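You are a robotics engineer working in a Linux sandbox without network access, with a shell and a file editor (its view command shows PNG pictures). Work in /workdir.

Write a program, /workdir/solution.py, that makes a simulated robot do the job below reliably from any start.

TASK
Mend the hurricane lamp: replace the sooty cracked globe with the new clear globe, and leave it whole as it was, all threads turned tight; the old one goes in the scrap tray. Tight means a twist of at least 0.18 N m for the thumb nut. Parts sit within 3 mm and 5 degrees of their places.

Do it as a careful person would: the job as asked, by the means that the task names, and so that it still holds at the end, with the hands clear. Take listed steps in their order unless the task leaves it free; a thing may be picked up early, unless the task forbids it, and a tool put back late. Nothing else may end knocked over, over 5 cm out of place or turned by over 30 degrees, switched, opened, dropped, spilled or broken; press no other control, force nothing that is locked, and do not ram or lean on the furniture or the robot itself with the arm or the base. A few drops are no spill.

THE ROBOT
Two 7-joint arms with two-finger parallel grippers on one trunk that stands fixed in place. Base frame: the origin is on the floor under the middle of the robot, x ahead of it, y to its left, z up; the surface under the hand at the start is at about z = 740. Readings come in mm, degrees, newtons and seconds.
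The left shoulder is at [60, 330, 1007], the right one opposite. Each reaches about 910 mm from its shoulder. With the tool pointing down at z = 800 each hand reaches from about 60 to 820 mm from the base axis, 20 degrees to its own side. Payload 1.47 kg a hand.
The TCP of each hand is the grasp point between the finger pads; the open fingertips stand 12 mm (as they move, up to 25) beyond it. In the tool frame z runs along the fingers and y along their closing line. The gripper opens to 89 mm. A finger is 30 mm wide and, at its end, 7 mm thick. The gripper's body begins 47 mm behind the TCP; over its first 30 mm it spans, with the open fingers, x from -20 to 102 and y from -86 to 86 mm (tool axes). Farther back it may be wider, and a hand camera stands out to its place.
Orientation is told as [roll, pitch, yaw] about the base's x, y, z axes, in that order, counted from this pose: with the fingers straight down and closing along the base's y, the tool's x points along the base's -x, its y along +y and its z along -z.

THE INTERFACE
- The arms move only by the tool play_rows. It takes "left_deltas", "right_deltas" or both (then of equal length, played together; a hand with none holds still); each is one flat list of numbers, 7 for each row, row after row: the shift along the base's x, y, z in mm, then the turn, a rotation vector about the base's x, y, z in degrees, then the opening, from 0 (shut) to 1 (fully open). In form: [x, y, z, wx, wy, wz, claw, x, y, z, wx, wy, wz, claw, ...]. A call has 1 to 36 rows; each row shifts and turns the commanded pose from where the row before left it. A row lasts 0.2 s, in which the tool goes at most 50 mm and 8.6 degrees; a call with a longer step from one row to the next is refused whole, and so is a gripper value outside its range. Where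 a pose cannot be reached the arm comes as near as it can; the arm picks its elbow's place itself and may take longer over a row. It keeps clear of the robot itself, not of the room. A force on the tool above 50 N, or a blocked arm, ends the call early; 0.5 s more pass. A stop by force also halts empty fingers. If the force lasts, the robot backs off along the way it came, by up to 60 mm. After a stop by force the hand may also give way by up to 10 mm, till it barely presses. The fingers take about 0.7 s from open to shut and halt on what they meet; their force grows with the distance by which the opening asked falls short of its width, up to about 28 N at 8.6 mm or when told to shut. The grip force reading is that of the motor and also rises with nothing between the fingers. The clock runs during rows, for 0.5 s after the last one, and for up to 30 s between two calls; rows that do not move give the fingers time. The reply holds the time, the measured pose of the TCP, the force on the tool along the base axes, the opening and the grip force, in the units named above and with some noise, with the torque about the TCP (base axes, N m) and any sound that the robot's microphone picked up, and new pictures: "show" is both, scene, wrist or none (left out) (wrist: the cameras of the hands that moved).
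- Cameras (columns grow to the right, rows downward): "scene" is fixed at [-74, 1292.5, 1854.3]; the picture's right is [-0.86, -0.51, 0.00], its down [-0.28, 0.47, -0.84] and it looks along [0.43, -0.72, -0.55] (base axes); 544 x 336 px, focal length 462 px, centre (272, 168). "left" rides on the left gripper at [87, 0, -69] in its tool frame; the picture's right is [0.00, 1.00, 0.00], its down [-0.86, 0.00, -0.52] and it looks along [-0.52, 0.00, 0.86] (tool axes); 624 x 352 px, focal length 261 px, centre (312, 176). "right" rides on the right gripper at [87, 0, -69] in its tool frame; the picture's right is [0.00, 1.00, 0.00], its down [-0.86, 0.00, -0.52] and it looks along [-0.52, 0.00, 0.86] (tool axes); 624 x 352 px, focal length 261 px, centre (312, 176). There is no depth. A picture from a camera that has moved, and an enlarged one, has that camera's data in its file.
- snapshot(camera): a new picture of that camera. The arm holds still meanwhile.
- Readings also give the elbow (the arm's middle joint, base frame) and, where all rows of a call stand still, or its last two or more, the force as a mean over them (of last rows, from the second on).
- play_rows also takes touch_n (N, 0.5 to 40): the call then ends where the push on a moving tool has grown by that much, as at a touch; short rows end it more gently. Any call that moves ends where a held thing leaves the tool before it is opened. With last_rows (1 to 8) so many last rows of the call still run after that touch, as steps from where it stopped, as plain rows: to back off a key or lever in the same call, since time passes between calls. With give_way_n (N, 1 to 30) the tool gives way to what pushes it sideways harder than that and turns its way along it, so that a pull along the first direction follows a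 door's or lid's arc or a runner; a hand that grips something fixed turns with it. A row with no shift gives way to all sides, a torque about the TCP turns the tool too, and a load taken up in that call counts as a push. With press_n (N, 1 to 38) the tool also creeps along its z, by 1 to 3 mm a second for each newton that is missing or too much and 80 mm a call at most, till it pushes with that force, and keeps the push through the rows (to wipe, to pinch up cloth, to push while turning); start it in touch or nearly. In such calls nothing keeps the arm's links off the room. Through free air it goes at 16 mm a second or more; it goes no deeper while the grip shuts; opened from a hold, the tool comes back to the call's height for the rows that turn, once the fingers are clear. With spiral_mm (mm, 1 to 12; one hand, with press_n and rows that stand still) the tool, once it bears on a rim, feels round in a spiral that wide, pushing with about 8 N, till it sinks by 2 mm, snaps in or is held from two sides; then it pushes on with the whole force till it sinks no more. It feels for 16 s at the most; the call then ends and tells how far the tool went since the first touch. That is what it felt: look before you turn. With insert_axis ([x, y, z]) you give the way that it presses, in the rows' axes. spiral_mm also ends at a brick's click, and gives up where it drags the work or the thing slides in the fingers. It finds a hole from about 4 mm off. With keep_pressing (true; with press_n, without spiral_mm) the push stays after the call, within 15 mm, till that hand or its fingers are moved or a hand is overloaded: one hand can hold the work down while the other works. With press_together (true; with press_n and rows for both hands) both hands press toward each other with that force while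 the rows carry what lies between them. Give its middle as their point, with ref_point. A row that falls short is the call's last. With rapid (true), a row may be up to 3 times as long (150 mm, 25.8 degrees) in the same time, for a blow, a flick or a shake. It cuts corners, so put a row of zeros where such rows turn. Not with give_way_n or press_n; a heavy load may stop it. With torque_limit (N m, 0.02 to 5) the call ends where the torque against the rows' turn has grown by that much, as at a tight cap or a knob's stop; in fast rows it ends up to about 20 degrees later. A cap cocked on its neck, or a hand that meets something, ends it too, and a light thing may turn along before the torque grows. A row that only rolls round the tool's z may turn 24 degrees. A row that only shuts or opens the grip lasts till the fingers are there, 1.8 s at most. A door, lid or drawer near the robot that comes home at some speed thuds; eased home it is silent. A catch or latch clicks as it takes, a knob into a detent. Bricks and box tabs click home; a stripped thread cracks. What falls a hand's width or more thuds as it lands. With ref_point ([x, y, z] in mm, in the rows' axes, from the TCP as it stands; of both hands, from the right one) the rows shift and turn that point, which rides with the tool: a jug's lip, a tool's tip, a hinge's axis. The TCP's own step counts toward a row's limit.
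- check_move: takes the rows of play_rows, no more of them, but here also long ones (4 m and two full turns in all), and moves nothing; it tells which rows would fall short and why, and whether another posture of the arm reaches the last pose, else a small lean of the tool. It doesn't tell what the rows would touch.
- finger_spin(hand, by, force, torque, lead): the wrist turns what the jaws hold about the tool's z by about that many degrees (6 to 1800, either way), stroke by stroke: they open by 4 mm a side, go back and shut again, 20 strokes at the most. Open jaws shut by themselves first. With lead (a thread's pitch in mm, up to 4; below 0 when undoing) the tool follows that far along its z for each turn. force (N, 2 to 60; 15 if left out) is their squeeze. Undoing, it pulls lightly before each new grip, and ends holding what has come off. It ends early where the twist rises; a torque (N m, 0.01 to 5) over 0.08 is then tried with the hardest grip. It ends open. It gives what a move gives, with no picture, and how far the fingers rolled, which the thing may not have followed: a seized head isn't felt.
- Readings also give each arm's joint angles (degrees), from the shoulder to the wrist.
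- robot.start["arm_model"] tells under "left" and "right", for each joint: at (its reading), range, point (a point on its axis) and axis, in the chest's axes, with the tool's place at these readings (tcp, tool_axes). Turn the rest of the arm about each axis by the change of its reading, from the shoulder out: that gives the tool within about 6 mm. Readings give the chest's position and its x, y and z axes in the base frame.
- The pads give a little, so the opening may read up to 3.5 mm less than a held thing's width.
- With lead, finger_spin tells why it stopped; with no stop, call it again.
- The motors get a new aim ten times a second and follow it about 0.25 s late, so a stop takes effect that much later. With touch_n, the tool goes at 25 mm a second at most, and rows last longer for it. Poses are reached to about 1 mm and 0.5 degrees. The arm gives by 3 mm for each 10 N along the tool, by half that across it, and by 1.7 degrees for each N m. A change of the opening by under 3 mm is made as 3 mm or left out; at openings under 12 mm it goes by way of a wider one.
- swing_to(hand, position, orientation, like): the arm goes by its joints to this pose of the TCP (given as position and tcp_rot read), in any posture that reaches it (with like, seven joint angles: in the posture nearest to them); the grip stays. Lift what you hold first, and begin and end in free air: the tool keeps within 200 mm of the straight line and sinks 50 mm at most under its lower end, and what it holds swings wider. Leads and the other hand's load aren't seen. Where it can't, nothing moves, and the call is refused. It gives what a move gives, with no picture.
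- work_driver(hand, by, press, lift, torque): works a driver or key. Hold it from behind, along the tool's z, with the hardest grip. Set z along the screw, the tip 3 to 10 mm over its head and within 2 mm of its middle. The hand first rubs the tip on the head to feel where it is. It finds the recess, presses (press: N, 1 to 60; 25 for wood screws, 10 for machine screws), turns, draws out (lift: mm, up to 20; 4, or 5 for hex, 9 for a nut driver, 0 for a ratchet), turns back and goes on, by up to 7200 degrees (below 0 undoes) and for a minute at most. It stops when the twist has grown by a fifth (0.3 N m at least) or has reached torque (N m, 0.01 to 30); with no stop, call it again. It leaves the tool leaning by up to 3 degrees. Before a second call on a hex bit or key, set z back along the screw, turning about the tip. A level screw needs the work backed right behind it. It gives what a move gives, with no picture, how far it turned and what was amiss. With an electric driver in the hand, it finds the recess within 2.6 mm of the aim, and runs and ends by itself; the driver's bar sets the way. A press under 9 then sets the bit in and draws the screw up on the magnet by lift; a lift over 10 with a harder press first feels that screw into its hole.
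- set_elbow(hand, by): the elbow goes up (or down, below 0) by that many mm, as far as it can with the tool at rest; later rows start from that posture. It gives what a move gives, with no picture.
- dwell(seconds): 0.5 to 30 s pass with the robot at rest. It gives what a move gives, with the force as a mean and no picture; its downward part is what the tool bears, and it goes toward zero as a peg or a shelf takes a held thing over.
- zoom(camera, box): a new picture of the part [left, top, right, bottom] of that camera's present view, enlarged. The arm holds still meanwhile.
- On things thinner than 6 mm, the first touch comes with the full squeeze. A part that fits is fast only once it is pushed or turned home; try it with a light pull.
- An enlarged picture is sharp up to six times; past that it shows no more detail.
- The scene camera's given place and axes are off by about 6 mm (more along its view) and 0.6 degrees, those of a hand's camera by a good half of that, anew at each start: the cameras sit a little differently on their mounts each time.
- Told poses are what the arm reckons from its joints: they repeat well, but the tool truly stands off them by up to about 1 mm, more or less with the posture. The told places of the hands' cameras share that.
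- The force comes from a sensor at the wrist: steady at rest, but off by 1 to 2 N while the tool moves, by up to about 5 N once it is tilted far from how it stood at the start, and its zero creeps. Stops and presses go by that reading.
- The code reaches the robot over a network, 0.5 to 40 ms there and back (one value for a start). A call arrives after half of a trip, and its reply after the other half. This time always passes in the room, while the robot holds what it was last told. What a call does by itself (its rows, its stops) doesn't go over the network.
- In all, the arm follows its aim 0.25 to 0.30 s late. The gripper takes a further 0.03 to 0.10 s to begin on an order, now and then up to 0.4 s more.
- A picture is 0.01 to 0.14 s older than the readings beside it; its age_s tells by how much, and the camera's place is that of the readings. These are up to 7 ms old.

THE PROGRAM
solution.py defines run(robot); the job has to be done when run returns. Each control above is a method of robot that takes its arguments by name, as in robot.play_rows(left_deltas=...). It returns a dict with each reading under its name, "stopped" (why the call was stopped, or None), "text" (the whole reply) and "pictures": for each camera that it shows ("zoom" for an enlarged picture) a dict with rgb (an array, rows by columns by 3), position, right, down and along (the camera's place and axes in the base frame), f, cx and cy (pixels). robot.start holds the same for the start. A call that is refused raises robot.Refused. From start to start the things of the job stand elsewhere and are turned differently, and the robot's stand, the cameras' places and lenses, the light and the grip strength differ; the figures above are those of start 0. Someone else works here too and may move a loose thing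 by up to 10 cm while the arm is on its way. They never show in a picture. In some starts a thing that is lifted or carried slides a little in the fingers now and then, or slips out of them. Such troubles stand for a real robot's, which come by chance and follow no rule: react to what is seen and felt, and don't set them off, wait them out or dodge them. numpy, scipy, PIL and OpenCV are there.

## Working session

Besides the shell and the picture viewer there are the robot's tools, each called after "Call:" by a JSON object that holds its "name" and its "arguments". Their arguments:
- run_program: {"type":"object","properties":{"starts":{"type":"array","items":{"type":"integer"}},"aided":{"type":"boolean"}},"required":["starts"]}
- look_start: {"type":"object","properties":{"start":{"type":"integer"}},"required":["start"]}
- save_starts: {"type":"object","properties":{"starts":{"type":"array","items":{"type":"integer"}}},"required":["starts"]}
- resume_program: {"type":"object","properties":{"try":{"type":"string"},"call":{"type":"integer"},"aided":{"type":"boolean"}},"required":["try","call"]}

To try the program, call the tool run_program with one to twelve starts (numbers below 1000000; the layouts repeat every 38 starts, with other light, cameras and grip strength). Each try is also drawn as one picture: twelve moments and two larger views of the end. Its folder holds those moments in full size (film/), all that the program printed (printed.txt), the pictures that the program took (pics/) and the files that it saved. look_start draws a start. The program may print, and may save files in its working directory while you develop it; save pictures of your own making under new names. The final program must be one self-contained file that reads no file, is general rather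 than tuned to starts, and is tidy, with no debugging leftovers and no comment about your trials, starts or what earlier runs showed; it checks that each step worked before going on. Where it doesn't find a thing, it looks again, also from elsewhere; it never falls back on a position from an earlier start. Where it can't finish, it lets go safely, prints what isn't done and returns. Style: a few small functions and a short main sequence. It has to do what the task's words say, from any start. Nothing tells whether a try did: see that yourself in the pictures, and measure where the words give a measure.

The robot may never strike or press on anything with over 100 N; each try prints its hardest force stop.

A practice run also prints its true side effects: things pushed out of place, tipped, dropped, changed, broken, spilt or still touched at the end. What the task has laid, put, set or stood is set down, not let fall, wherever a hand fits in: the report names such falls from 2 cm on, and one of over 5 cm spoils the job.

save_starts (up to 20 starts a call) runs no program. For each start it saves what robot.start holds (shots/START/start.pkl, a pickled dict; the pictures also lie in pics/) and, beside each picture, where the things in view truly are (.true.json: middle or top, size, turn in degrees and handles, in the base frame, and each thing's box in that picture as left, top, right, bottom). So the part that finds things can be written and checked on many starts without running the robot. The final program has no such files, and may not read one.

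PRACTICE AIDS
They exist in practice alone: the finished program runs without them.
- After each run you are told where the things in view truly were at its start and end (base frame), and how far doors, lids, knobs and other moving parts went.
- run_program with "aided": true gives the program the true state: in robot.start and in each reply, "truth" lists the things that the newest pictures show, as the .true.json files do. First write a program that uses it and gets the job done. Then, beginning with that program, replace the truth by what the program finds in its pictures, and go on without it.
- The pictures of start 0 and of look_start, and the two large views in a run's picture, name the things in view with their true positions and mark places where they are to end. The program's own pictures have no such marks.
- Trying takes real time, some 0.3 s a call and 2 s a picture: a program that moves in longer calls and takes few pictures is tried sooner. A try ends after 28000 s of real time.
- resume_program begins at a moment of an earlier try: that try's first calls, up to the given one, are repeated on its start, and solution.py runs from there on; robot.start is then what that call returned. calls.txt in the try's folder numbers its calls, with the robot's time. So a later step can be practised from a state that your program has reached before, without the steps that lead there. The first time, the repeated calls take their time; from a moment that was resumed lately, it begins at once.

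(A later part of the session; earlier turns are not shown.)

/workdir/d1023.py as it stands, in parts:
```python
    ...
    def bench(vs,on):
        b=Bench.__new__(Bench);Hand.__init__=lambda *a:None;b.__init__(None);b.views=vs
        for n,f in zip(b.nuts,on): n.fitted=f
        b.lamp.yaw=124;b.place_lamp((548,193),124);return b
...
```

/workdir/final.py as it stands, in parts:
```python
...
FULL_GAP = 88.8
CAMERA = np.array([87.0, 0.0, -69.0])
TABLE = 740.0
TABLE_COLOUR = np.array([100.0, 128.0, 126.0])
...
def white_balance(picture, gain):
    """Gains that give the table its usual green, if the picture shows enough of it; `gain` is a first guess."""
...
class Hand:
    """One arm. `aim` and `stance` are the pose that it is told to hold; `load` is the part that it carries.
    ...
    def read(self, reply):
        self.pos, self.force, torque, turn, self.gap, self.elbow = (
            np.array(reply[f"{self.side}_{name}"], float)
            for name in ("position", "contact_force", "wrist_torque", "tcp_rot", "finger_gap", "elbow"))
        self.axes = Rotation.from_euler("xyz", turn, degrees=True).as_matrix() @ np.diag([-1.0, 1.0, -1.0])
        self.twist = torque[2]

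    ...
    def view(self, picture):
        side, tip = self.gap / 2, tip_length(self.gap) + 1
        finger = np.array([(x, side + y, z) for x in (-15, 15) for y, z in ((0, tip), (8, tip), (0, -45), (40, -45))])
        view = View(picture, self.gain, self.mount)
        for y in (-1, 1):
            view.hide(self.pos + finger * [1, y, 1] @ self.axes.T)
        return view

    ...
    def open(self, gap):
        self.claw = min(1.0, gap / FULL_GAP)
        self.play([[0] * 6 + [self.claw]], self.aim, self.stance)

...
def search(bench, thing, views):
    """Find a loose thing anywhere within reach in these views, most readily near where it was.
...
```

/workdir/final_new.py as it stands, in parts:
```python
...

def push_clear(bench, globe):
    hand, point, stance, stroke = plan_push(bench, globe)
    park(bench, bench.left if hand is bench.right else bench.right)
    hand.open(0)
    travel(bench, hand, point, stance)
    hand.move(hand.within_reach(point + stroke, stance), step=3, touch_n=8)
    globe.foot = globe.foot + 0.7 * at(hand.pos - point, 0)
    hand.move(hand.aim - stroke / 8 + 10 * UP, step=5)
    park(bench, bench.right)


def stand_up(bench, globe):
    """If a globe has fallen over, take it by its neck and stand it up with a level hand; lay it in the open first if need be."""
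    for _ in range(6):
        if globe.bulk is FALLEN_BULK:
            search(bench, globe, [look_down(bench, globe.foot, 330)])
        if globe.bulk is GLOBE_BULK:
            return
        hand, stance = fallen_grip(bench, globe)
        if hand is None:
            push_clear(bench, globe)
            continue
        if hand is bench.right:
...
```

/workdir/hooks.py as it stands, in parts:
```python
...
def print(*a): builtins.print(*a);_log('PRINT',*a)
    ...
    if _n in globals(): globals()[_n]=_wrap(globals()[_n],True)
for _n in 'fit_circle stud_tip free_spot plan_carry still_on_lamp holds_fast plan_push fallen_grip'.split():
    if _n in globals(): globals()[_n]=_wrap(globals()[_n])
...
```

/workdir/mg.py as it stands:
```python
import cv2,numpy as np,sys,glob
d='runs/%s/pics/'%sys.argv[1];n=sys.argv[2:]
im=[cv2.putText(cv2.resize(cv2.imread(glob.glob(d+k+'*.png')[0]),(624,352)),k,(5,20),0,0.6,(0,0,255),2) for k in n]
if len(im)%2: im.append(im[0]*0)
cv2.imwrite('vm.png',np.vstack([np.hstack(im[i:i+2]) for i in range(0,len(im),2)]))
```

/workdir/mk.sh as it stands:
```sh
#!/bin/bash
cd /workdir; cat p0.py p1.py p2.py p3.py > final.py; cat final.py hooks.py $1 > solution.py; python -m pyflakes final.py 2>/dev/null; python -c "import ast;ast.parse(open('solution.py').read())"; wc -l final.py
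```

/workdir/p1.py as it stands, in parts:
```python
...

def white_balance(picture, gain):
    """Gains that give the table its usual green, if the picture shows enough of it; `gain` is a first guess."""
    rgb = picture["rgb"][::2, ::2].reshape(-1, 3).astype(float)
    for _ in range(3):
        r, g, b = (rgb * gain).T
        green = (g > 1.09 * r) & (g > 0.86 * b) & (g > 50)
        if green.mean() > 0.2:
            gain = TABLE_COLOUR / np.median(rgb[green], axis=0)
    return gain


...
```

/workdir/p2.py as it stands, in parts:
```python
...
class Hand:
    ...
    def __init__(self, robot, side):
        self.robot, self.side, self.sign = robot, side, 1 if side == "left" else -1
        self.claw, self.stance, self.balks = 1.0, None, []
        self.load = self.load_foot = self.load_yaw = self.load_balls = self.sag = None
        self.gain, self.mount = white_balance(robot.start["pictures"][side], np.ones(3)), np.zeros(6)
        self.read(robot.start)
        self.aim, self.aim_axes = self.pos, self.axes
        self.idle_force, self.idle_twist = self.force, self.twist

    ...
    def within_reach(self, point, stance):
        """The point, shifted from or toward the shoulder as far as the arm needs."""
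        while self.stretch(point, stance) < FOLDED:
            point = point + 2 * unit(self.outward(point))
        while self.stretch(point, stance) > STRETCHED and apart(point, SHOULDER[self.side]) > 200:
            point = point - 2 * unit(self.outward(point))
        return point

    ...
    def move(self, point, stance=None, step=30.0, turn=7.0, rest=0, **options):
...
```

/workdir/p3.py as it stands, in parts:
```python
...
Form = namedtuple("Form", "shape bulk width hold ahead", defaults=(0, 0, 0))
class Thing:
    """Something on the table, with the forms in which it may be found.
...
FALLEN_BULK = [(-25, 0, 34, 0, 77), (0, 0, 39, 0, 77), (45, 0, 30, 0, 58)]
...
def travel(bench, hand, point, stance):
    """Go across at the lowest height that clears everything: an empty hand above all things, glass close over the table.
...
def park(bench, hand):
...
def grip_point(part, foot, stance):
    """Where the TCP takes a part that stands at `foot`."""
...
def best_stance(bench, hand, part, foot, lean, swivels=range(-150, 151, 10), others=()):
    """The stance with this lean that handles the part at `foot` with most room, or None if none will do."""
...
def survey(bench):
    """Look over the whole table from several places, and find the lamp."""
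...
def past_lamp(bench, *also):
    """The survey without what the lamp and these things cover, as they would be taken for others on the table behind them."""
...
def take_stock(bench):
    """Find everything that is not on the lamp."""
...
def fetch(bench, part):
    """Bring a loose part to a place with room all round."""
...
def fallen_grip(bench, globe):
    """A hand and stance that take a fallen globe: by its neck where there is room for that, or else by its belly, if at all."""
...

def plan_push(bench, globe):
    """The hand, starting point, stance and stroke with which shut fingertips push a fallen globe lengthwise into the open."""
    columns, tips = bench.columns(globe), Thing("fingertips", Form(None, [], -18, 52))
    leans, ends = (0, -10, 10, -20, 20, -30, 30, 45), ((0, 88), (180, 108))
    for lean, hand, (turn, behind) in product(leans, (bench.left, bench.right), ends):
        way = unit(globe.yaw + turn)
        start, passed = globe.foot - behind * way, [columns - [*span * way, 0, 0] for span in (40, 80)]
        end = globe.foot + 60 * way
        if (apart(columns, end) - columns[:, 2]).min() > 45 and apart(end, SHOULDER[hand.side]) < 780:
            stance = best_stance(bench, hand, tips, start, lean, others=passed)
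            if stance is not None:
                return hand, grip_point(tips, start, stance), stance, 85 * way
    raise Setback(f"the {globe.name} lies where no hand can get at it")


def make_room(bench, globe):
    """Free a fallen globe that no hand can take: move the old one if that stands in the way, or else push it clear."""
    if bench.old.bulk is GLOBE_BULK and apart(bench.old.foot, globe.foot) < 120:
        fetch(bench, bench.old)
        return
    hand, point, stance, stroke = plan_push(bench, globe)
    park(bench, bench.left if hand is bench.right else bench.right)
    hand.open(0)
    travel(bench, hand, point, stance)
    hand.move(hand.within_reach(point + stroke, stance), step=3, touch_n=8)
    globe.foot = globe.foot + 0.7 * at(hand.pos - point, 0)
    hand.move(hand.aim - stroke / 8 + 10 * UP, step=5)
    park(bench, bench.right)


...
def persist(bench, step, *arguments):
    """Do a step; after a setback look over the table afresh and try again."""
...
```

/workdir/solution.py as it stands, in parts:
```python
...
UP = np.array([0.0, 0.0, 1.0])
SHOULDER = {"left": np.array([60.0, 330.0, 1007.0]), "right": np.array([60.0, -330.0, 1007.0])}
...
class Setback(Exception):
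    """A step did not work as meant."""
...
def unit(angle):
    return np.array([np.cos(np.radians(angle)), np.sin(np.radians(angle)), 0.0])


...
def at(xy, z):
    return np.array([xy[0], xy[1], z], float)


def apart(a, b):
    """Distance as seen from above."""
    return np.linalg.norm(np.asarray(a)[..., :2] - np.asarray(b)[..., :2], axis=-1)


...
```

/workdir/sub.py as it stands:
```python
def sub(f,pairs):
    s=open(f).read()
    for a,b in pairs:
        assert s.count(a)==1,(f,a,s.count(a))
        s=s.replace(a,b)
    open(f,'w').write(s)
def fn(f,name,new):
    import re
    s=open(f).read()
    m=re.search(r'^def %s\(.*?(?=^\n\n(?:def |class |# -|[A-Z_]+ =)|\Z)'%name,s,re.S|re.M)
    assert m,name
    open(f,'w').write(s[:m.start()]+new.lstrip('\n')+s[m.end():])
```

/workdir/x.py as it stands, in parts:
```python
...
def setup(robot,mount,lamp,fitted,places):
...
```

View /workdir/vm.png

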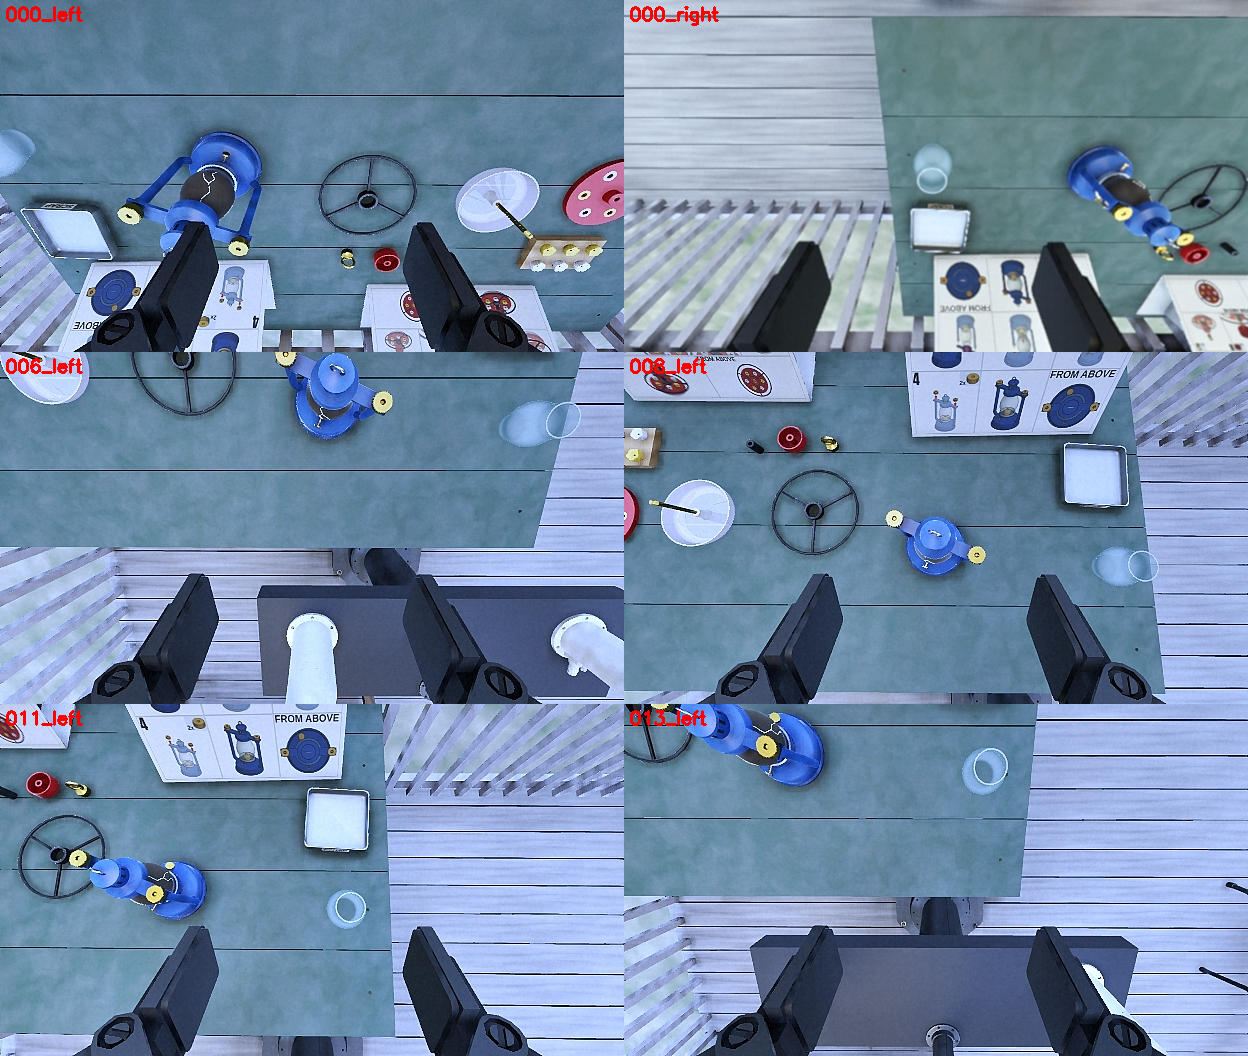

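```bash
cd /workdir && cat > g2040.py <<'E'
exec(open('final.py').read())
import json,glob,sys
def load(f):
    j=json.load(open(f[:-4]+'.json'));p={k:(np.array(v) if isinstance(v,list) else v) for k,v in j.items()};p['rgb']=cv2.imread(f)[...,::-1].copy();return p
fs=sorted(glob.glob('runs/088_start2040/pics/*_left.png'))
print(open(fs[0][:-4]+'.json').read())
gain=np.ones(3)
for f in fs:
    p=load(f);gain=white_balance(p,gain)
    rgb=p['rgb'][::2,::2].reshape(-1,3).astype(float);r,g,b=(rgb*gain).T
    green=(g>1.09*r)&(g>0.86*b)&(g>50)
    print(f[-12:-4],gain.round(2),green.mean().round(2),end=' | ')
p=load(fs[0]);print(np.median(p['rgb'][:120].reshape(-1,3),0))
E
python g2040.py | cut -c1-3500
```

```text
{"position": [360.2, 459.4, 1164.1], "right": [0.0001, 1.0, -0.0001], "down": [0.8563, -0.0001, 0.5163], "along": [0.5163, -0.0002, -0.8563], "f": 261.2, "cx": 312.0, "cy": 176.0, "age_s": 0.062}
000_left [1. 1. 1.] 0.06 | 006_left [1. 1. 1.] 0.07 | 008_left [1. 1. 1.] 0.04 | 011_left [1. 1. 1.] 0.08 | 013_left [1. 1. 1.] 0.05 | 018_left [1. 1. 1.] 0.05 | 020_left [1. 1. 1.] 0.03 | 023_left [1. 1. 1.] 0.16 | 025_left [1. 1. 1.] 0.06 | 028_left [1. 1. 1.] 0.03 | 030_left [1. 1. 1.] 0.11 | 033_left [1. 1. 1.] 0.03 | 046_left [1. 1. 1.] 0.06 | 049_left [1. 1. 1.] 0.04 | 051_left [1. 1. 1.] 0.1 | 053_left [1. 1. 1.] 0.06 | 058_left [1. 1. 1.] 0.05 | 060_left [1. 1. 1.] 0.03 | 063_left [1. 1. 1.] 0.06 | 065_left [1. 1. 1.] 0.08 | 068_left [1. 1. 1.] 0.04 | 070_left [1. 1. 1.] 0.09 | 073_left [1. 1. 1.] 0.03 | 087_left [1. 1. 1.] 0.08 | 089_left [1. 1. 1.] 0.04 | 091_left [1. 1. 1.] 0.08 | 093_left [1. 1. 1.] 0.06 | 098_left [1. 1. 1.] 0.05 | 101_left [1. 1. 1.] 0.03 | 103_left [1. 1. 1.] 0.05 | 105_left [1. 1. 1.] 0.04 | 108_left [1. 1. 1.] 0.03 | 110_left [1. 1. 1.] 0.12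 | 112_left [1. 1. 1.] 0.12 | 125_left [1. 1. 1.] 0.09 | 127_left [1. 1. 1.] 0.05 | 130_left [1. 1. 1.] 0.06 | 132_left [1. 1. 1.] 0.05 | 136_left [1. 1. 1.] 0.04 | 138_left [1. 1. 1.] 0.03 | 141_left [1. 1. 1.] 0.18 | 143_left [1. 1. 1.] 0.06 | 145_left [1. 1. 1.] 0.04 | 147_left [1. 1. 1.] 0.09 | 149_left [1. 1. 1.] 0.03 | 162_left [1. 1. 1.] 0.07 | 164_left [1. 1. 1.] 0.12 | 166_left [1. 1. 1.] 0.08 | 168_left [1. 1. 1.] 0.06 | 172_left [1. 1. 1.] 0.04 | 175_left [1. 1. 1.] 0.03 | 177_left [1. 1. 1.] 0.07 | 179_left [1. 1. 1.] 0.02 | 181_left [1. 1. 1.] 0.04 | 184_left [1. 1. 1.] 0.12 | 186_left [1. 1. 1.] 0.12 | 189_left [1. 1. 1.] 0.03 | 204_left [1. 1. 1.] 0.07 | 219_left [1. 1. 1.] 0.14 | 241_left [1. 1. 1.] 0.04 | 314_left [1. 1. 1.] 0.03 | 381_left [1. 1. 1.] 0.04 | 402_left [1. 1. 1.] 0.06 | 411_left [1. 1. 1.] 0.06 | 420_left [1. 1. 1.] 0.01 | 431_left [1. 1. 1.] 0.1 | 433_left [1. 1. 1.] 0.04 | 435_left [1. 1. 1.] 0.05 | 437_left [1. 1. 1.] 0.05 | 449_left [1. 1. 1.] 0.06 | 451_left [1. 1. 1.] 0.09 | 453_left [1. 1. 1.] 0.1 | 455_left [1. 1. 1.] 0.07 | 461_left [1. 1. 1.] 0.02 | 472_left [1. 1. 1.] 0.07 | 474_left [1. 1. 1.] 0.08 | 476_left [1. 1. 1.] 0.1 | 478_left [1. 1. 1.] 0.05 | 484_left [1. 1. 1.] 0.02 | 495_left [1. 1. 1.] 0.09 | 497_left [1. 1. 1.] 0.05 | 499_left [1. 1. 1.] 0.05 | 501_left [1. 1. 1.] 0.04 | 513_left [1. 1. 1.] 0.06 | 515_left [1. 1. 1.] 0.05 | 517_left [1. 1. 1.] 0.1 | 519_left [1. 1. 1.] 0.09 | 525_left [1. 1. 1.] 0.13 | 536_left [1. 1. 1.] 0.07 | 538_left [1. 1. 1.] 0.06 | 540_left [1. 1. 1.] 0.06 | 542_left [1. 1. 1.] 0.04 | 554_left [1. 1. 1.] 0.11 | 556_left [1. 1. 1.] 0.13 | 558_left [1. 1. 1.] 0.06 | 560_left [1. 1. 1.] 0.04 | 572_left [1. 1. 1.] 0.06 | 574_left [1. 1. 1.] 0.04 | 576_left [1. 1. 1.] 0.07 | 578_left [1. 1. 1.]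 0.07 | 589_left [1. 1. 1.] 0.07 | 591_left [1. 1. 1.] 0.04 | 593_left [1. 1. 1.] 0.1 | 595_left [1. 1. 1.] 0.04 | 607_left [1. 1. 1.] 0.09 | 609_left [1. 1. 1.] 0.1 | 611_left [1. 1. 1.] 0.04 | 613_left [1. 1. 1.] 0.04 | 625_left [1. 1. 1.] 0.09 | 628_left [1. 1. 1.] 0.07 | 630_left [1. 1. 1.] 0.06 | 632_left [1. 1. 1.] 0.07 | [ 92. 126. 152.]
```

```bash
cd /workdir && cat > wb.py <<'E'
exec(open('final.py').read())
import glob,re
def first_gain(picture):
    rgb=picture['rgb'][::2,::2].reshape(-1,3).astype(float)
    rgb=rgb[rgb[:,1]>50]
    order=np.argsort(rgb[:,0]/rgb[:,1])
    return TABLE_COLOUR/np.median(rgb[order[len(order)//12:len(order)//4]],axis=0)
seen=set();R=[]
for f in sorted(glob.glob('runs/*/pics/000_left.png')+glob.glob('runs/*/pics/000_right.png')):
    k=(re.search(r'start(\d+)',f).group(1),f[-9:-4])
    if k in seen: continue
    seen.add(k);p={'rgb':cv2.imread(f)[...,::-1]}
    a=white_balance(p,np.ones(3));g0=first_gain(p);b=white_balance(p,g0)
    r,g,bl=(p['rgb'].reshape(-1,3)*b).T;share=((g>1.09*r)&(g>0.86*bl)&(g>50)).mean()
    worst=0
    for cast in((.85,1,1.15),(1.15,1,.85),(1.1,.9,1.1),(.9,1.1,.9),(.7,.7,.7)):
        q={'rgb':np.clip(p['rgb']*cast,0,255)};c=white_balance(q,first_gain(q))*cast;worst=max(worst,abs(c/b-1).max())
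    R.append((*b,share,worst,abs(g0/b-1).max()))
    if abs(a/b-1).max()>0.03 or worst>0.03: print(k,a.round(2),g0.round(2),b.round(2),round(share,2),round(worst,2))
R=np.array(R);print(len(R));print(np.percentile(np.c_[R,R[:,0]/R[:,1],R[:,2]/R[:,1]],[0,1,5,50,95,99,100],axis=0).round(2))
E
python wb.py
```

```text
('78', 'right') [0.7  0.68 0.68] [0.71 0.69 0.68] [0.7  0.68 0.68] 0.45 0.09
('1025', 'right') [0.78 0.9  0.78] [1.2  1.11 1.03] [1.2  1.11 1.03] 0.29 0.0
('1028', 'right') [0.81 0.86 0.85] [0.92 0.93 0.89] [0.81 0.86 0.85] 0.52 0.05
('1060', 'right') [0.85 0.97 0.85] [1.41 1.28 1.18] [1.39 1.27 1.17] 0.32 0.0
('2040', '_left') [1. 1. 1.] [1.16 1.04 0.85] [1.09 1.01 0.82] 0.68 0.0
444
[[0.65 0.68 0.68 0.29 0.   0.   0.87 0.82]
 [0.79 0.81 0.81 0.32 0.   0.   0.93 0.94]
 [0.85 0.87 0.85 0.35 0.   0.01 0.95 0.95]
 [0.99 1.   0.99 0.46 0.   0.04 0.99 0.99]
 [1.18 1.15 1.15 0.68 0.01 0.07 1.04 1.04]
 [1.3  1.27 1.24 0.72 0.02 0.09 1.07 1.05]
 [1.41 1.44 1.45 0.76 0.09 0.13 1.16 1.06]]
```

```bash
cd /workdir && python mg.py 088_start2046 275 292 294 304 321 323 332 358 368 391
```

```text
(no output)
```

View /workdir/vm.png

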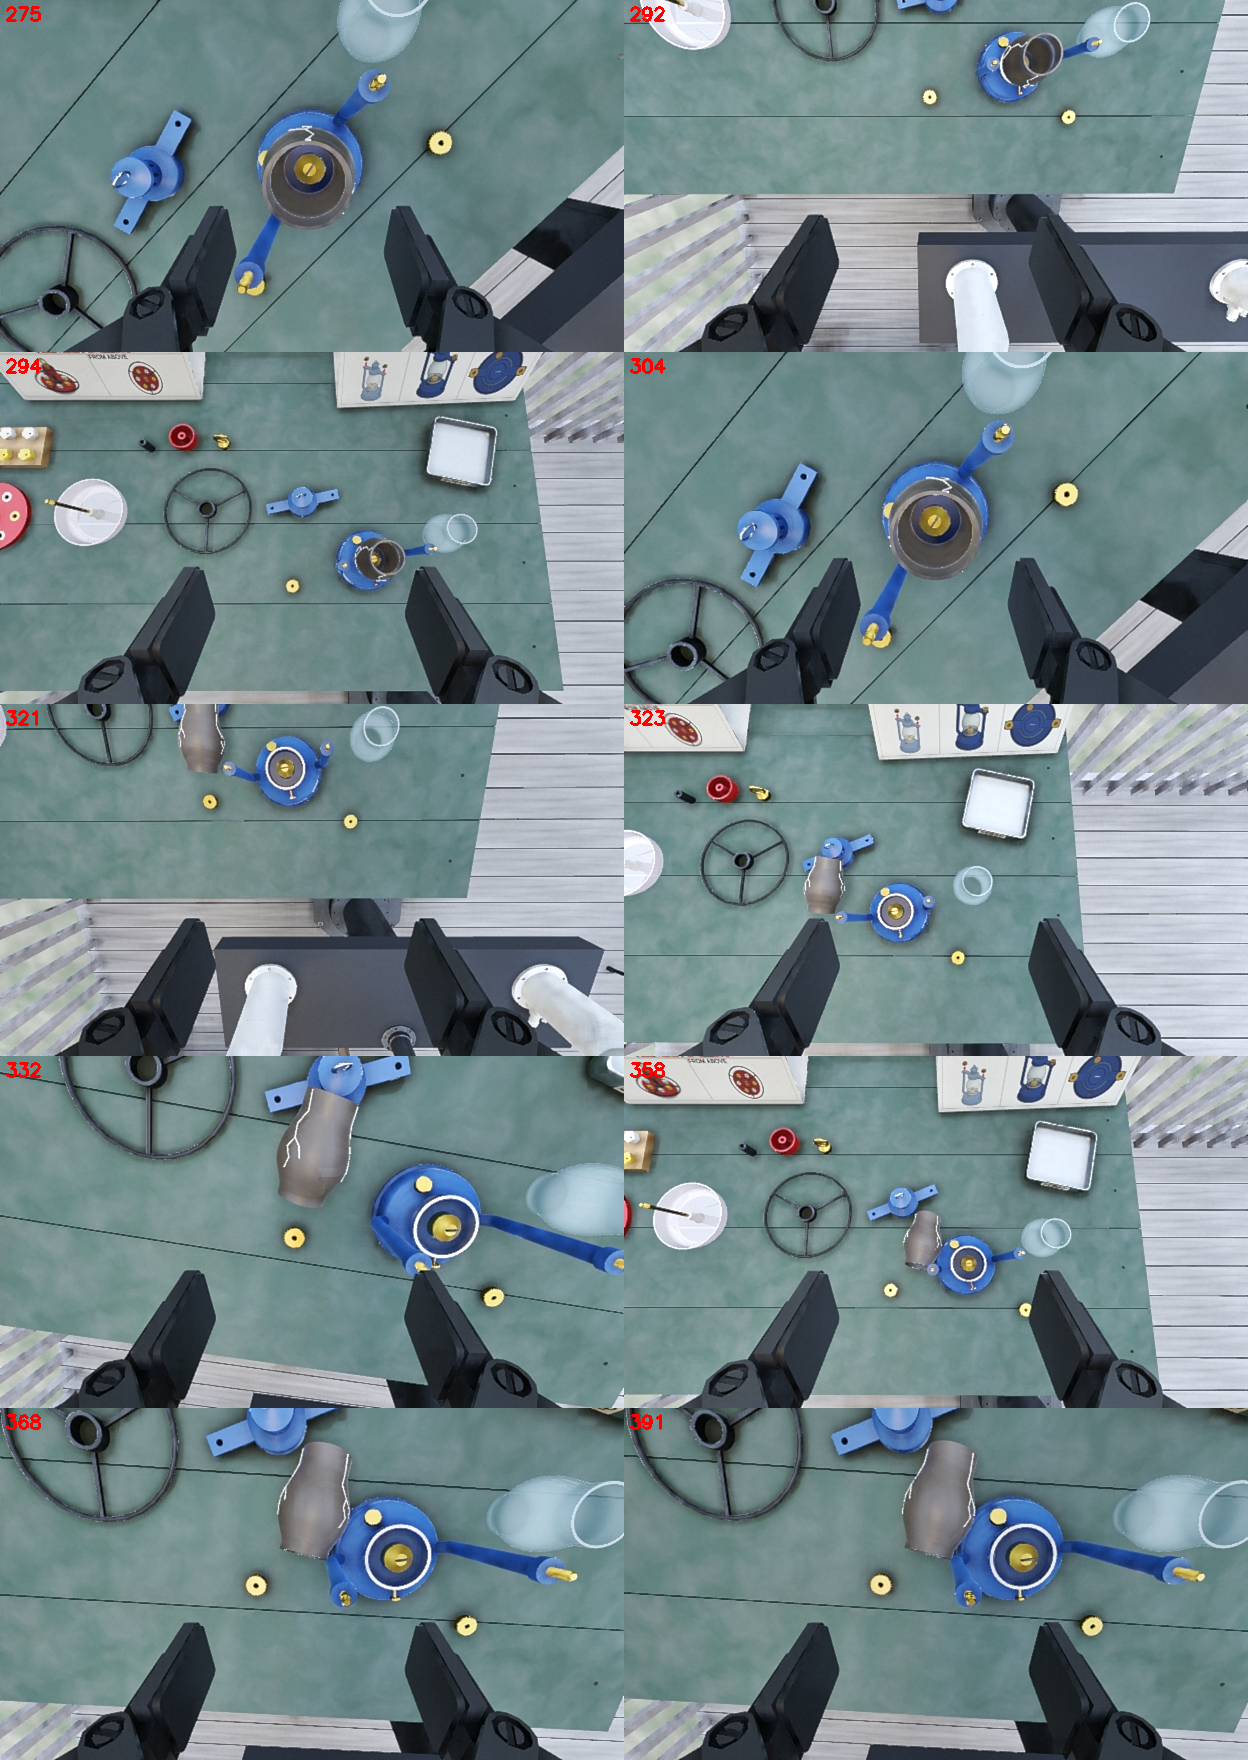

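```bash
cd /workdir && cat d2015.py | head -20; python - <<'E'
from sub import sub,fn
sub('p1.py',[('''def white_balance(picture, gain):
''','''def first_gain(picture):
    """Rough gains for a camera with any colour cast: the table is the least red of the large things in its picture."""
    rgb = picture["rgb"][picture["rgb"][..., 1] > 50]
    ranked = rgb[np.argsort(rgb[:, 0] / rgb[:, 1])]
    return TABLE_COLOUR / np.median(ranked[len(ranked) // 12:len(ranked) // 4], axis=0)


def white_balance(picture, gain):
''')])
sub('p2.py',[('white_balance(robot.start["pictures"][side], np.ones(3)), np.zeros(6)','first_gain(robot.start["pictures"][side]), np.zeros(6)')])
fn('p3.py','plan_push','''def plan_push(bench, globe):
    """The hand, starting point, stance and stroke with which shut fingertips push a fallen globe lengthwise into the open."""
    columns, tips = bench.columns(globe), Thing("fingertips", Form(None, [], -18, 52))
    leans, ends = (0, -10, 10, -20, 20, -30, 30, 45), ((0, 88), (180, 108))
    for lean, hand, (turn, behind) in product(leans, (bench.left, bench.right), ends):
        way = unit(globe.yaw + turn)
        start, passed = globe.foot - behind * way, [columns - [*span * way, 0, 0] for span in (40, 80)]
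        end = globe.foot + 60 * way
        if (apart(columns, end) - columns[:, 2]).min() > 45 and apart(end, SHOULDER[hand.side]) < 780:
            stance = best_stance(bench, hand, tips, start, lean, others=passed)
            if stance is not None:
                return hand, grip_point(tips, start, stance), stance, 85 * way
    return None
''')
fn('p3.py','make_room','''def push_clear(bench, globe):
    hand, point, stance, stroke = plan_push(bench, globe)
    park(bench, bench.left if hand is bench.right else bench.right)
    hand.open(0)
    travel(bench, hand, point, stance)
    hand.move(hand.within_reach(point + stroke, stance), step=3, touch_n=8)
    globe.foot = globe.foot + 0.7 * at(hand.pos - point, 0)
    hand.move(hand.aim - stroke / 8 + 10 * UP, step=5)
    park(bench, bench.right)


def hemmed_in_by(bench, globe):
    """The loose part that keeps the hands from taking or pushing a fallen globe."""
    loose = [part for part in bench.parts if not part.fitted and part.bulk is not FALLEN_BULK]
    for part in sorted(loose, key=lambda p: apart(p.foot, globe.foot)):
        foot, part.foot = part.foot, None
        freed = fallen_grip(bench, globe)[0] or plan_push(bench, globe)
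        part.foot = foot
        if freed:
            return part
    raise Setback(f"the {globe.name} lies where no hand can get at it")
''')
sub('p3.py',[('''            make_room(bench, globe)
            continue
''','''            if plan_push(bench, globe):
                push_clear(bench, globe)
            else:
                fetch(bench, hemmed_in_by(bench, globe))
            continue
''')])
E
sed -i 's/make_room/push_clear/; s/plan_push fallen_grip/plan_push fallen_grip hemmed_in_by/' hooks.py; ./mk.sh; cp final_v11.py solution.py; grep -n -A32 "^def stand_up" p3.py; grep -n snapshot runs/088_start2046/calls.txt | sed -n 15,40p
```

```text
import sys
src=open('d1023.py').read().split("F=views")[0].replace('070_start1023','076_start2015').replace('pic(6)','pic(321)');exec(src)
import glob
ks=sorted(int(p[-12:-9]) for p in glob.glob(R+'*_left.png'))
F=views(ks[1:5]);f0=NEW_FALLEN.scores(F,at(WORKTOP,TABLE),WORKTOP_SIZE);m0=ndimage.maximum_filter(f0[1],9)
c=np.array([470,150,740.])
def parts(sh,V,p,yaw):
    loc=grid(0,sh.size,sh.cell);o=[]
    for layer,h,outl,there in sh.parts:
        m=plan(V,layer,loc+p+h*UP)[outl(loc@unit(yaw),loc@unit(yaw+90))].mean();o.append(round(float(m if there else 1-m),2))
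    return o
for k in (ks[1:5],[321,323,326,328],[333],[353,355,357,359],[364],[384,386,388,390]):
    V=views(k);out=[]
    for n,sh in(('up',NEW_GLOBE),('fallen',NEW_FALLEN)):
        p,y,s=sh.find(V,c,110);out.append((n,p[:2].round().tolist(),y,round(s,2),parts(sh,V,p,y)))
    print(k[0],out)
1507 final.py
832:def stand_up(bench, globe):
833-    """If a globe has fallen over, take it by its neck and stand it up with a level hand; lay it in the open first if need be."""
834-    for _ in range(6):
835-        if globe.bulk is FALLEN_BULK:
836-            search(bench, globe, [look_down(bench, globe.foot, 330)])
837-        if globe.bulk is GLOBE_BULK:
838-            return
839-        hand, stance = fallen_grip(bench, globe)
840-        if hand is None:
841-            if plan_push(bench, globe):
842-                push_clear(bench, globe)
843-            else:
844-                fetch(bench, hemmed_in_by(bench, globe))
845-            continue
846-        if hand is bench.right:
847-            park(bench, bench.left)
848-        hand.open(globe.width + 18)
849-        travel(bench, hand, grip_point(globe, globe.foot, stance) - 32 * axes_of(stance)[:, 2], stance)
850-        pick(bench, hand, globe, stance, 15)
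851-        if globe.ahead:
852-            globe.take_form(globe.forms[0])
853-            spot, stance = free_spot(bench, hand, globe, 90)
854-            hand.load_foot = -NECK_HEIGHT * UP @ axes_of(stance)
855-            set_down(bench, hand, spot, stance)
856-        else:
857-            put_aside(bench, hand)
858-        park(bench, hand)
859-    raise Setback(f"the {globe.name} will not stand")
860-
861-
862-def sight_tray(bench, hand, stance):
863-    """Make sure of the tray from beside it, where the globe in the hand does not hide it."""
864-    tray, columns = bench.tray, bench.columns()
83:83 129.7 s snapshot
148:148 242.3 s snapshot
151:151 243.2 s snapshot
217:217 352.0 s snapshot
237:237 391.1 s snapshot
253:253 412.0 s snapshot
255:255 413.4 s snapshot
257:257 416.3 s snapshot
259:259 417.8 s snapshot
264:264 450.4 s snapshot
280:280 471.6 s snapshot
282:282 473.1 s snapshot
284:284 475.9 s snapshot
286:286 477.5 s snapshot
290:290 515.0 s snapshot
313:313 559.6 s snapshot
315:315 561.0 s snapshot
317:317 563.8 s snapshot
319:319 565.4 s snapshot
323:323 601.9 s snapshot
334:334 625.4 s snapshot
336:336 626.8 s snapshot
338:338 629.6 s snapshot
340:340 631.0 s snapshot
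344:344 667.3 s snapshot
355:355 690.9 s snapshot
```

```bash
cd /workdir && sed -n 1,22p d1023.py; cat > e6.py <<'E'

import json
def views_of(R,ks,gain,mount=np.zeros(6)):
    out=[]
    for k in ks:
        j=json.load(open(R+'%03d_left.json'%k));p={a:(np.array(v) if isinstance(v,list) else v) for a,v in j.items()};p['rgb']=cv2.imread(R+'%03d_left.png'%k)[...,::-1].copy()
        F=np.column_stack([p['right'],p['down'],p['along']]);C=np.column_stack([[0,1,0],[-.8563,0,-.5163],[-.5163,0,.8563]])
        h=Hand.__new__(Hand);h.axes=F@C.T;h.pos=p['position']-h.axes@CAMERA;h.gap=FULL_GAP;h.gain=gain=white_balance(p,gain);h.mount=mount;out.append(h.view(p))
    return out
@experiment
def run(robot):
    b=setup(robot,np.zeros(6),(554,272,-80),[],dict(crown=(689,408,-67),old=(602,360),new=(606,121),n0=(500,430),n1=(460,149),tray=(794,56)))
    b.old.foot[2]=TABLE
    b.views=views_of('/workdir/runs/088_start2046/pics/',(6,8,11,13),b.left.gain)
    b.first_views=past_lamp(b,b.new);b.surveys=1
    survey(b);take_stock(b)
    print(persist(b,scrap_old_globe))
E
cat exp.py e6.py > x.py; ./mk.sh x.py
```

```text
import json,sys
from PIL import Image
exec(open(sys.argv[1] if len(sys.argv)>1 else 'final.py').read())
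R='runs/070_start1023/pics/'
def pic(k):
    j=json.load(open(R+'%03d_left.json'%k));p={n:np.array(v) if isinstance(v,list) else v for n,v in j.items()};p['rgb']=np.array(Image.open(R+'%03d_left.png'%k).convert('RGB'));return p
gain=white_balance(pic(6),np.ones(3))
def views(ks):
    out=[]
    for k in ks:
        p=pic(k);h=Hand.__new__(Hand);h.gap=FULL_GAP;h.gain=white_balance(p,gain);h.mount=np.zeros(6)
        M=np.column_stack([[0,1,0],[-.857,0,-.515],[-.515,0,.857]]);F=np.column_stack([p['right'],p['down'],p['along']])
        h.axes=F@M.T;h.pos=p['position']-h.axes@CAMERA
        out.append(h.view(p))
    return out
F=views([6,8,11,13])
pts,s0,_=BRASS_BIT.scores(F,at(WORKTOP,TABLE),WORKTOP_SIZE);m0=ndimage.maximum_filter(s0,9)
near=apart(pts,(501,350))<10
print('first',m0[near].max())
for ks in ([708,710,712,714],[726,728,730,732],[743,745,747,749],[762,764,766,768],[779,781,783,785]):
    V=views(ks);_,s,_=BRASS_BIT.scores(V,at(WORKTOP,TABLE),WORKTOP_SIZE);d=s-m0
    pk=(d==ndimage.maximum_filter(d,15))&(d>0.15)
1507 final.py
```

Call:
{"name": "resume_program", "arguments": {"try": "088_start2046", "call": 319, "aided": true}}

```text
start 2046: the program ran to its end; ended at 1044 s after 191 calls; force stops 0; side effects: none; picture: runs/089_start2046/film.png
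truly, at the start (base frame, mm): lamp tank middle [559.0, 273.0, 831.0], turned -85.0 degrees; clear globe middle [606.0, 121.0, 795.0], turned -77.0 degrees; lamp crown middle [559.0, 273.0, 934.0], turned -85.0 degrees; thumb nut middle [553.0, 341.0, 918.0], turned -85.0 degrees; thumb nut middle [565.0, 205.0, 918.0], turned -85.0 degrees; sooty cracked globe middle [559.0, 273.0, 851.0], turned -85.0 degrees; scrap tray top [794.0, 56.0, 744.0], turned -103.0 degrees
truly, at the end (base frame, mm): lamp tank middle [551.0, 276.0, 831.0], turned -81.0 degrees; clear globe middle [610.0, 116.0, 795.0], turned -96.0 degrees; lamp crown middle [696.0, 230.0, 776.0], turned -113.0 degrees; thumb nut middle [500.0, 430.0, 747.0], turned -52.0 degrees; thumb nut middle [455.0, 149.0, 747.0], turned -135.0 degrees; sooty cracked globe middle [795.0, 56.0, 799.0], turned 24.0 degrees; scrap tray top [794.0, 56.0, 744.0], turned -103.0 degrees; scrap tray middle [794.0, 56.0, 752.0], turned -103.0 degrees; leaflet middle [1016.0, 123.0, 873.0], turned -88.0 degrees
scrap old globe: the old globe does not come to rest where it should
scrap old globe: the old globe slipped out of the fingers
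scrap old globe: the old globe slipped out of the fingers
True
```

```bash
cd /workdir && cp final.py solution.py; grep -vE "search |place_lamp|find (TANK|POSTS)|> survey|take_stock|free_lamp" runs/089_start2046/log.txt | sed -E 's/tank\[[^]]*\] //; s/ tray\[[^]]*\]//' | cut -c1-190 | awk '!/PIC/ || NR%2==0' | head -120
```

```text
 575.1   PIC 1 call 7 snapshot clear[606,121,795,-77] crown[689,408,776,-67] nut[500,430,747,-52] nut[460,149,747,-132] sooty[602,360,776,-65]T101
 579.4   PIC 3 call 11 snapshot clear[606,121,795,-77] crown[689,408,776,-67] nut[500,430,747,-52] nut[460,149,747,-132] sooty[602,360,776,-65]T101
 579.4  > scrap_old_globe 
 579.4   > stand_up old globe
 616.3    creep L [535.5, 358.18, 979.69] -> None pos [536.4, 357.9, 979.9] F [-1.1, -0.1, -0.7] tw -0.01 gap 88.7 J [-9, -10, 5, 130, 1, 44, -1]
 616.3    PIC 4 call 15 snapshot clear[606,121,795,-77] crown[689,408,776,-67] nut[500,430,747,-52] nut[460,149,747,-132] sooty[602,360,776,-65]T101
 616.3    fallen_grip old globe -> (None,None)
 616.3    plan_push old globe -> None
 616.3    fallen_grip old globe -> (L,[-12.0, -10.0, 0.0])
 616.3    hemmed_in_by old globe -> crown
 616.3    > fetch crown
 616.3     plan_carry (L,R) crown [690.0, 406.0, 740.0] -> (L,[36.88, 0.0, 0.0],[36.88, 0.0, 0.0])
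 616.3     > pinpoint L crown [36.88, 0.0, 0.0]
 639.5      creep L [690.0, 406.0, 859.0] -> None pos [690.5, 406.8, 858.6] F [-0.4, 0.2, -0.9] tw -0.01 gap 62.1 J [-10, 38, 4, 81, -3, 61, 32]
 639.5      find CROWN [690.0, 406.0, 740.0] 30 -> ([692.0, 412.0, 740.0],114.0,0.844)
 640.6      find CROWN [692.0, 412.0, 740.0] 30 -> ([692.0, 412.0, 740.0],114.0,0.846)
 640.6     > pick L crown [36.88, 0.0, 0.0] 15
 645.0      creep L [692.0, 412.0, 789.0] -> None pos [691.7, 411.8, 788.7] F [-0.7, 0.1, -0.9] tw -0.02 gap 62.1 J [-10, 44, 4, 83, -3, 52, 31]
 646.4      grasp L crown -> None pos [691.7, 411.7, 788.8] F [-1.1, 0.0, -0.5] tw -0.02 gap 43.2 J [-10, 44, 4, 84, -3, 52, 31]
 647.5     > put_aside L
 647.5      free_spot L crown 0 -> ([700.0, 230.0, 740.0],[-8.88, 0.0, 0.0])
 647.5      > set_down L [700.0, 230.0, 740.0] [-8.88, 0.0, 0.0]
 655.5       creep L [699.62, 229.74, 809.8] -> None pos [699.3, 229.1, 809.8] F [-0.8, 0.0, -1.7] tw -0.01 gap 43.2 J [0, 45, 12, 78, -11, 58, 6]
 660.2       lower L [699.62, 229.74, 788.8] -> 0.000323 pos [700.0, 229.2, 788.8] F [-0.6, -0.1, -0.3] tw -0.01 gap 43.2 J [0, 47, 12, 79, -11, 55, 6]
 669.1    creep L [533.52, 359.92, 979.69] -> None pos [534.1, 359.4, 979.7] F [-0.8, -0.1, -0.7] tw -0.01 gap 58.9 J [-11, -10, 7, 131, 2, 43, -2]
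 669.1    PIC 7 call 37 snapshot clear[606,121,795,-77] crown[696,230,776,-113] nut[500,430,747,-52] nut[460,149,747,-132] sooty[602,360,776,-65]T101
 669.1    fallen_grip old globe -> (L,[-12.0, -10.0, 0.0])
 694.8    creep L [657.5, 351.35, 802.78] -> None pos [657.1, 351.5, 805.0] F [-0.8, 0.1, -0.8] tw -0.02 gap 71.9 J [-8, 43, 9, 81, -9, 66, -8]
 694.8    > pick L old globe [-12.0, -10.0, 0.0] 15
 699.0     creep L [652.06, 352.51, 771.26] -> None pos [651.6, 353.0, 771.8] F [-0.8, 0.3, -0.9] tw -0.01 gap 71.9 J [-8, 45, 8, 84, -9, 62, -8]
 700.7     grasp L old globe -> None pos [651.5, 353.0, 772.1] F [-0.5, 0.3, -0.8] tw -0.01 gap 52.8 J [-8, 45, 8, 84, -9, 62, -8]
 701.6    free_spot L old globe 90 -> ([420.0, 350.0, 740.0],[-76.82, 90.0, 0.0])
 701.6    > set_down L [420.0, 350.0, 740.0] [-76.82, 90.0, 0.0]
 725.8     creep L [420.0, 350.0, 865.0] -> None pos [420.1, 349.9, 865.2] F [-0.5, 0.2, -1.6] tw 0.04 gap 52.5 J [-19, 33, -24, 130, 68, 110, -167]
 732.0     lower L [420.0, 350.0, 844.0] -> 3.5 pos [420.8, 349.8, 847.5] F [-0.8, 0.4, -0.2] tw 0.07 gap 52.5 J [-19, 36, -23, 128, 69, 109, -169]
 745.1   plan_carry (L,R) old globe [796.0, 54.0, 744.0] -> (L,[-76.74, 24.0, 0.0],[-20.56, 24.0, 0.0])
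 745.1   > pinpoint L old globe [-76.74, 24.0, 0.0]
 757.8    creep L [415.55, 372.7, 901.16] -> None pos [416.0, 372.3, 902.0] F [-1.2, -0.3, -0.7] tw 0.05 gap 72.5 J [0, -15, -19, 145, 24, 54, -110]
 757.8    find OLD_GLOBE [420.77, 350.53, 740.0] 30 -> ([422.02, 335.53, 740.0],0,0.776)
 758.7    find OLD_GLOBE [422.02, 335.53, 740.0] 30 -> ([422.02, 335.53, 740.0],0,0.741)
 758.7   > pick L old globe [-76.74, 24.0, 0.0] 15
 762.4    creep L [421.46, 337.9, 855.48] -> None pos [421.4, 337.3, 855.6] F [-0.9, -0.1, -0.7] tw 0.03 gap 72.5 J [5, -10, -17, 149, 31, 44, -112]
 764.3    grasp L old globe -> None pos [421.3, 337.3, 855.7] F [-0.8, 0.1, -0.5] tw 0.01 gap 52.5 J [5, -10, -17, 149, 31, 44, -112]
 765.2   > sight_tray L [-20.56, 24.0, 0.0]
 779.3    creep L [831.67, 177.56, 990.7] -> None pos [830.7, 177.8, 990.4] F [-1.5, -0.3, -1.4] tw 0.03 gap 51.9 J [8, 55, 5, 39, 0, 62, -10]
 779.3    PIC 10 call 81 snapshot clear[606,121,795,-77] crown[696,230,776,-113] nut[500,430,747,-52] nut[460,149,747,-132] sooty[830,179,915,175]
 779.3    find TRAY [796.0, 54.0, 740.0] 130 -> ([798.0, 54.0, 740.0],78.0,0.556)
 779.3   > set_down L [798.0, 54.0, 744.0] [-20.56, 24.0, 0.0] 23
 792.1    lower L [795.87, 54.29, 859.7] -> 20.0 pos [796.5, 54.1, 879.7] F [-1.1, -0.3, 0.1] tw 0.02 gap 51.6 J [19, 55, 2, 57, -3, 44, 1]
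 792.1  PRINT scrap old globe: the old globe does not come to rest where it should
 792.1  > stand_clear 
 793.5   > put_aside L
 793.5    free_spot L old globe 24.0 -> ([420.0, 350.0, 740.0],[-76.82, 24.0, 0.0])
 793.5    > set_down L [420.0, 350.0, 740.0] [-76.82, 24.0, 0.0]
 800.1     STOP call 91 stopped in row 5 (left hand): the held thing left the tool; the commanded pose is now the measured one ['heard: thud'] [602.5, 161.5, 1079.7]
 800.1     ! play call 91 left the old globe slipped out of the fingers to [419.06, 351.93, 1079.7] [-76.82, 0.0, 0.0] pos [602.5, 161.5, 1079.7] F [-0.7, -0.4, -0.6] gap 0.0 J [14, 19, 4, 7
 800.1  PRINT scrap old globe: the old globe slipped out of the fingers
 800.1  > stand_clear 
 814.4   PIC 12 call 104 snapshot clear[610,116,795,-96] crown[696,230,776,-113] nut[500,430,747,-52] nut[455,149,747,-135] sooty[393,72,778,-41]T91
 818.9   PIC 14 call 108 snapshot clear[610,116,795,-96] crown[696,230,776,-113] nut[500,430,747,-52] nut[455,149,747,-135] sooty[393,72,778,-41]T91
 818.9   find RIM (_,_,_,_) [552.5, 275.0, 796.0] 8 -> ([557.5, 270.0, 796.0],0,0.245)
 818.9   still_on_lamp old globe -> False
 818.9  > scrap_old_globe 
 818.9   > stand_up old globe
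 854.8    creep L [348.09, 116.47, 979.69] -> None pos [348.3, 116.2, 979.6] F [-0.7, -0.5, -0.5] tw 0.01 gap 88.7 J [11, -38, 23, 150, 20, 50, -16]
 854.8    PIC 15 call 112 snapshot clear[610,116,795,-96] crown[696,230,776,-113] nut[500,430,747,-52] nut[455,149,747,-135] sooty[393,72,778,-41]T91
 854.8    fallen_grip old globe -> (L,[-132.0, -10.0, 0.0])
 881.6    creep L [359.3, 30.8, 802.78] -> None pos [358.9, 29.9, 804.3] F [-1.1, -0.3, -0.9] tw -0.03 gap 71.9 J [25, 9, 23, 136, -22, 38, -66]
 881.6    > pick L old globe [-132.0, -10.0, 0.0] 15
 885.0     creep L [363.02, 34.93, 771.26] -> None pos [362.2, 34.5, 771.6] F [-0.7, -0.6, -0.6] tw -0.02 gap 71.9 J [26, 14, 21, 137, -28, 34, -62]
 886.7     grasp L old globe -> None pos [362.2, 34.5, 771.7] F [-0.9, -0.8, -0.6] tw -0.01 gap 53.9 J [26, 14, 21, 137, -28, 34, -62]
 887.7    free_spot L old globe 90 -> ([660.0, 410.0, 740.0],[-72.41, 90.0, 0.0])
 887.7    > set_down L [660.0, 410.0, 740.0] [-72.41, 90.0, 0.0]
 913.6     creep L [660.0, 410.0, 865.0] -> None pos [659.7, 410.3, 866.0] F [-0.6, -0.3, -1.7] tw 0.08 gap 53.1 J [-40, 58, 12, 81, 72, 94, -137]
 920.1     lower L [660.0, 410.0, 844.0] -> 4.1 pos [659.8, 410.4, 848.1] F [-0.8, -0.4, 0.3] tw 0.09 gap 53.1 J [-40, 60, 12, 79, 71, 93, -138]
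 932.6   plan_carry (L,R) old globe [796.0, 54.0, 744.0] -> (L,[7.64, 24.0, 0.0],[-20.56, 24.0, 0.0])
 932.6   > pinpoint L old globe [7.64, 24.0, 0.0]
 943.8    creep L [636.87, 407.42, 901.16] -> None pos [636.9, 408.0, 900.2] F [-1.0, -0.7, -0.8] tw 0.02 gap 72.5 J [-16, 13, 9, 122, -5, 21, 3]
 943.8    find OLD_GLOBE [659.44, 410.45, 740.0] 30 -> ([668.19, 387.95, 740.0],0,0.762)
 944.7    find OLD_GLOBE [668.19, 387.95, 740.0] 30 -> ([668.19, 386.7, 740.0],0,0.706)
 944.7   > pick L old globe [7.64, 24.0, 0.0] 15
 949.2    creep L [665.77, 386.38, 855.48] -> None pos [665.9, 385.7, 855.2] F [-1.7, -1.1, -1.1] tw 0.03 gap 72.5 J [-12, 22, 6, 118, -10, 17, 10]
 950.7    grasp L old globe -> None pos [665.6, 385.5, 854.8] F [-1.3, -1.2, -1.0] tw 0.04 gap 53.6 J [-12, 22, 6, 118, -10, 17, 10]
 951.7   > sight_tray L [-20.56, 24.0, 0.0]
 952.9    STOP call 149 stopped in row 2 (left hand): the held thing left the tool; the commanded pose is now the measured one [] [665.6, 386.0, 889.9]
 952.9    ! play call 149 left the old globe slipped out of the fingers to [665.77, 385.8, 890.3] [7.64, 24.0, 0.0] pos [665.6, 386.0, 889.9] F [-1.4, -1.0, -0.7] gap 10.7 J [-13, 18, 8, 117
 952.9  PRINT scrap old globe: the old globe slipped out of the fingers
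 952.9  > stand_clear 
 969.7   PIC 19 call 162 snapshot clear[610,116,795,-96] crown[696,230,776,-113] nut[500,430,747,-52] nut[455,149,747,-135] sooty[667,383,795,47]
 974.3   PIC 21 call 166 snapshot clear[610,116,795,-96] crown[696,230,776,-113] nut[500,430,747,-52] nut[455,149,747,-135] sooty[667,383,795,47]
 974.3   find RIM (_,_,_,_) [552.5, 276.5, 796.0] 8 -> ([545.0, 276.5, 796.0],0,0.257)
 974.3   still_on_lamp old globe -> False
 974.3  > scrap_old_globe 
 974.3   > stand_up old globe
 974.3   plan_carry (L,R) old globe [796.0, 56.0, 744.0] -> (L,[4.94, 24.0, 0.0],[-20.42, 24.0, 0.0])
 974.3   > pinpoint L old globe [4.94, 24.0, 0.0]
1015.2    creep L [644.81, 380.54, 901.16] -> None pos [645.0, 380.2, 902.8] F [-1.6, -0.3, -0.4] tw 0 gap 71.9 J [-14, 13, 9, 121, -5, 22, 4]
1015.2    PIC 22 call 171 snapshot clear[610,116,795,-96] crown[696,230,776,-113] nut[500,430,747,-52] nut[455,149,747,-135] sooty[667,383,795,47]
1015.2    find OLD_GLOBE [667.5, 382.5, 740.0] 30 -> ([668.75, 385.0, 740.0],0,0.732)
1015.2   > pick L old globe [4.94, 24.0, 0.0] 15
1018.9    creep L [666.32, 384.79, 855.48] -> None pos [667.1, 384.9, 855.6] F [-1.6, -0.5, -0.3] tw 0.01 gap 71.9 J [-15, 22, 9, 117, -10, 17, 7]
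1020.6    grasp L old globe -> None pos [666.4, 385.2, 855.9] F [-1.8, -0.5, -0.3] tw 0.02 gap 52.8 J [-15, 22, 9, 118, -10, 17, 7]
1021.5   > sight_tray L [-20.42, 24.0, 0.0]
1027.8    PIC 23 call 180 snapshot clear[610,116,795,-96] crown[696,230,776,-113] nut[500,430,747,-52] nut[455,149,747,-135] sooty[834,180,928,24]T1
1027.8    find TRAY [796.0, 56.0, 740.0] 130 -> ([796.0, 54.0, 740.0],78.0,0.533)
1027.8   > set_down L [796.0, 54.0, 744.0] [-20.42, 24.0, 0.0] 23
1041.1    lower L [794.28, 55.46, 859.9] -> 2.8 pos [794.2, 56.1, 862.7] F [-1.6, -0.4, 0.4] tw 0.05 gap 51.9 J [14, 56, 12, 59, -14, 42, 6]
1043.6   PIC 24 call 187 snapshot clear[610,116,795,-96] crown[696,230,776,-113] nut[500,430,747,-52] nut[455,149,747,-135] sooty[795,56,799,24]
1043.6   find OLD_GLOBE [795.73, 54.71, 744.0] 15 -> ([794.48, 57.21, 744.0],0,0.424)
1043.6  PRINT True
```

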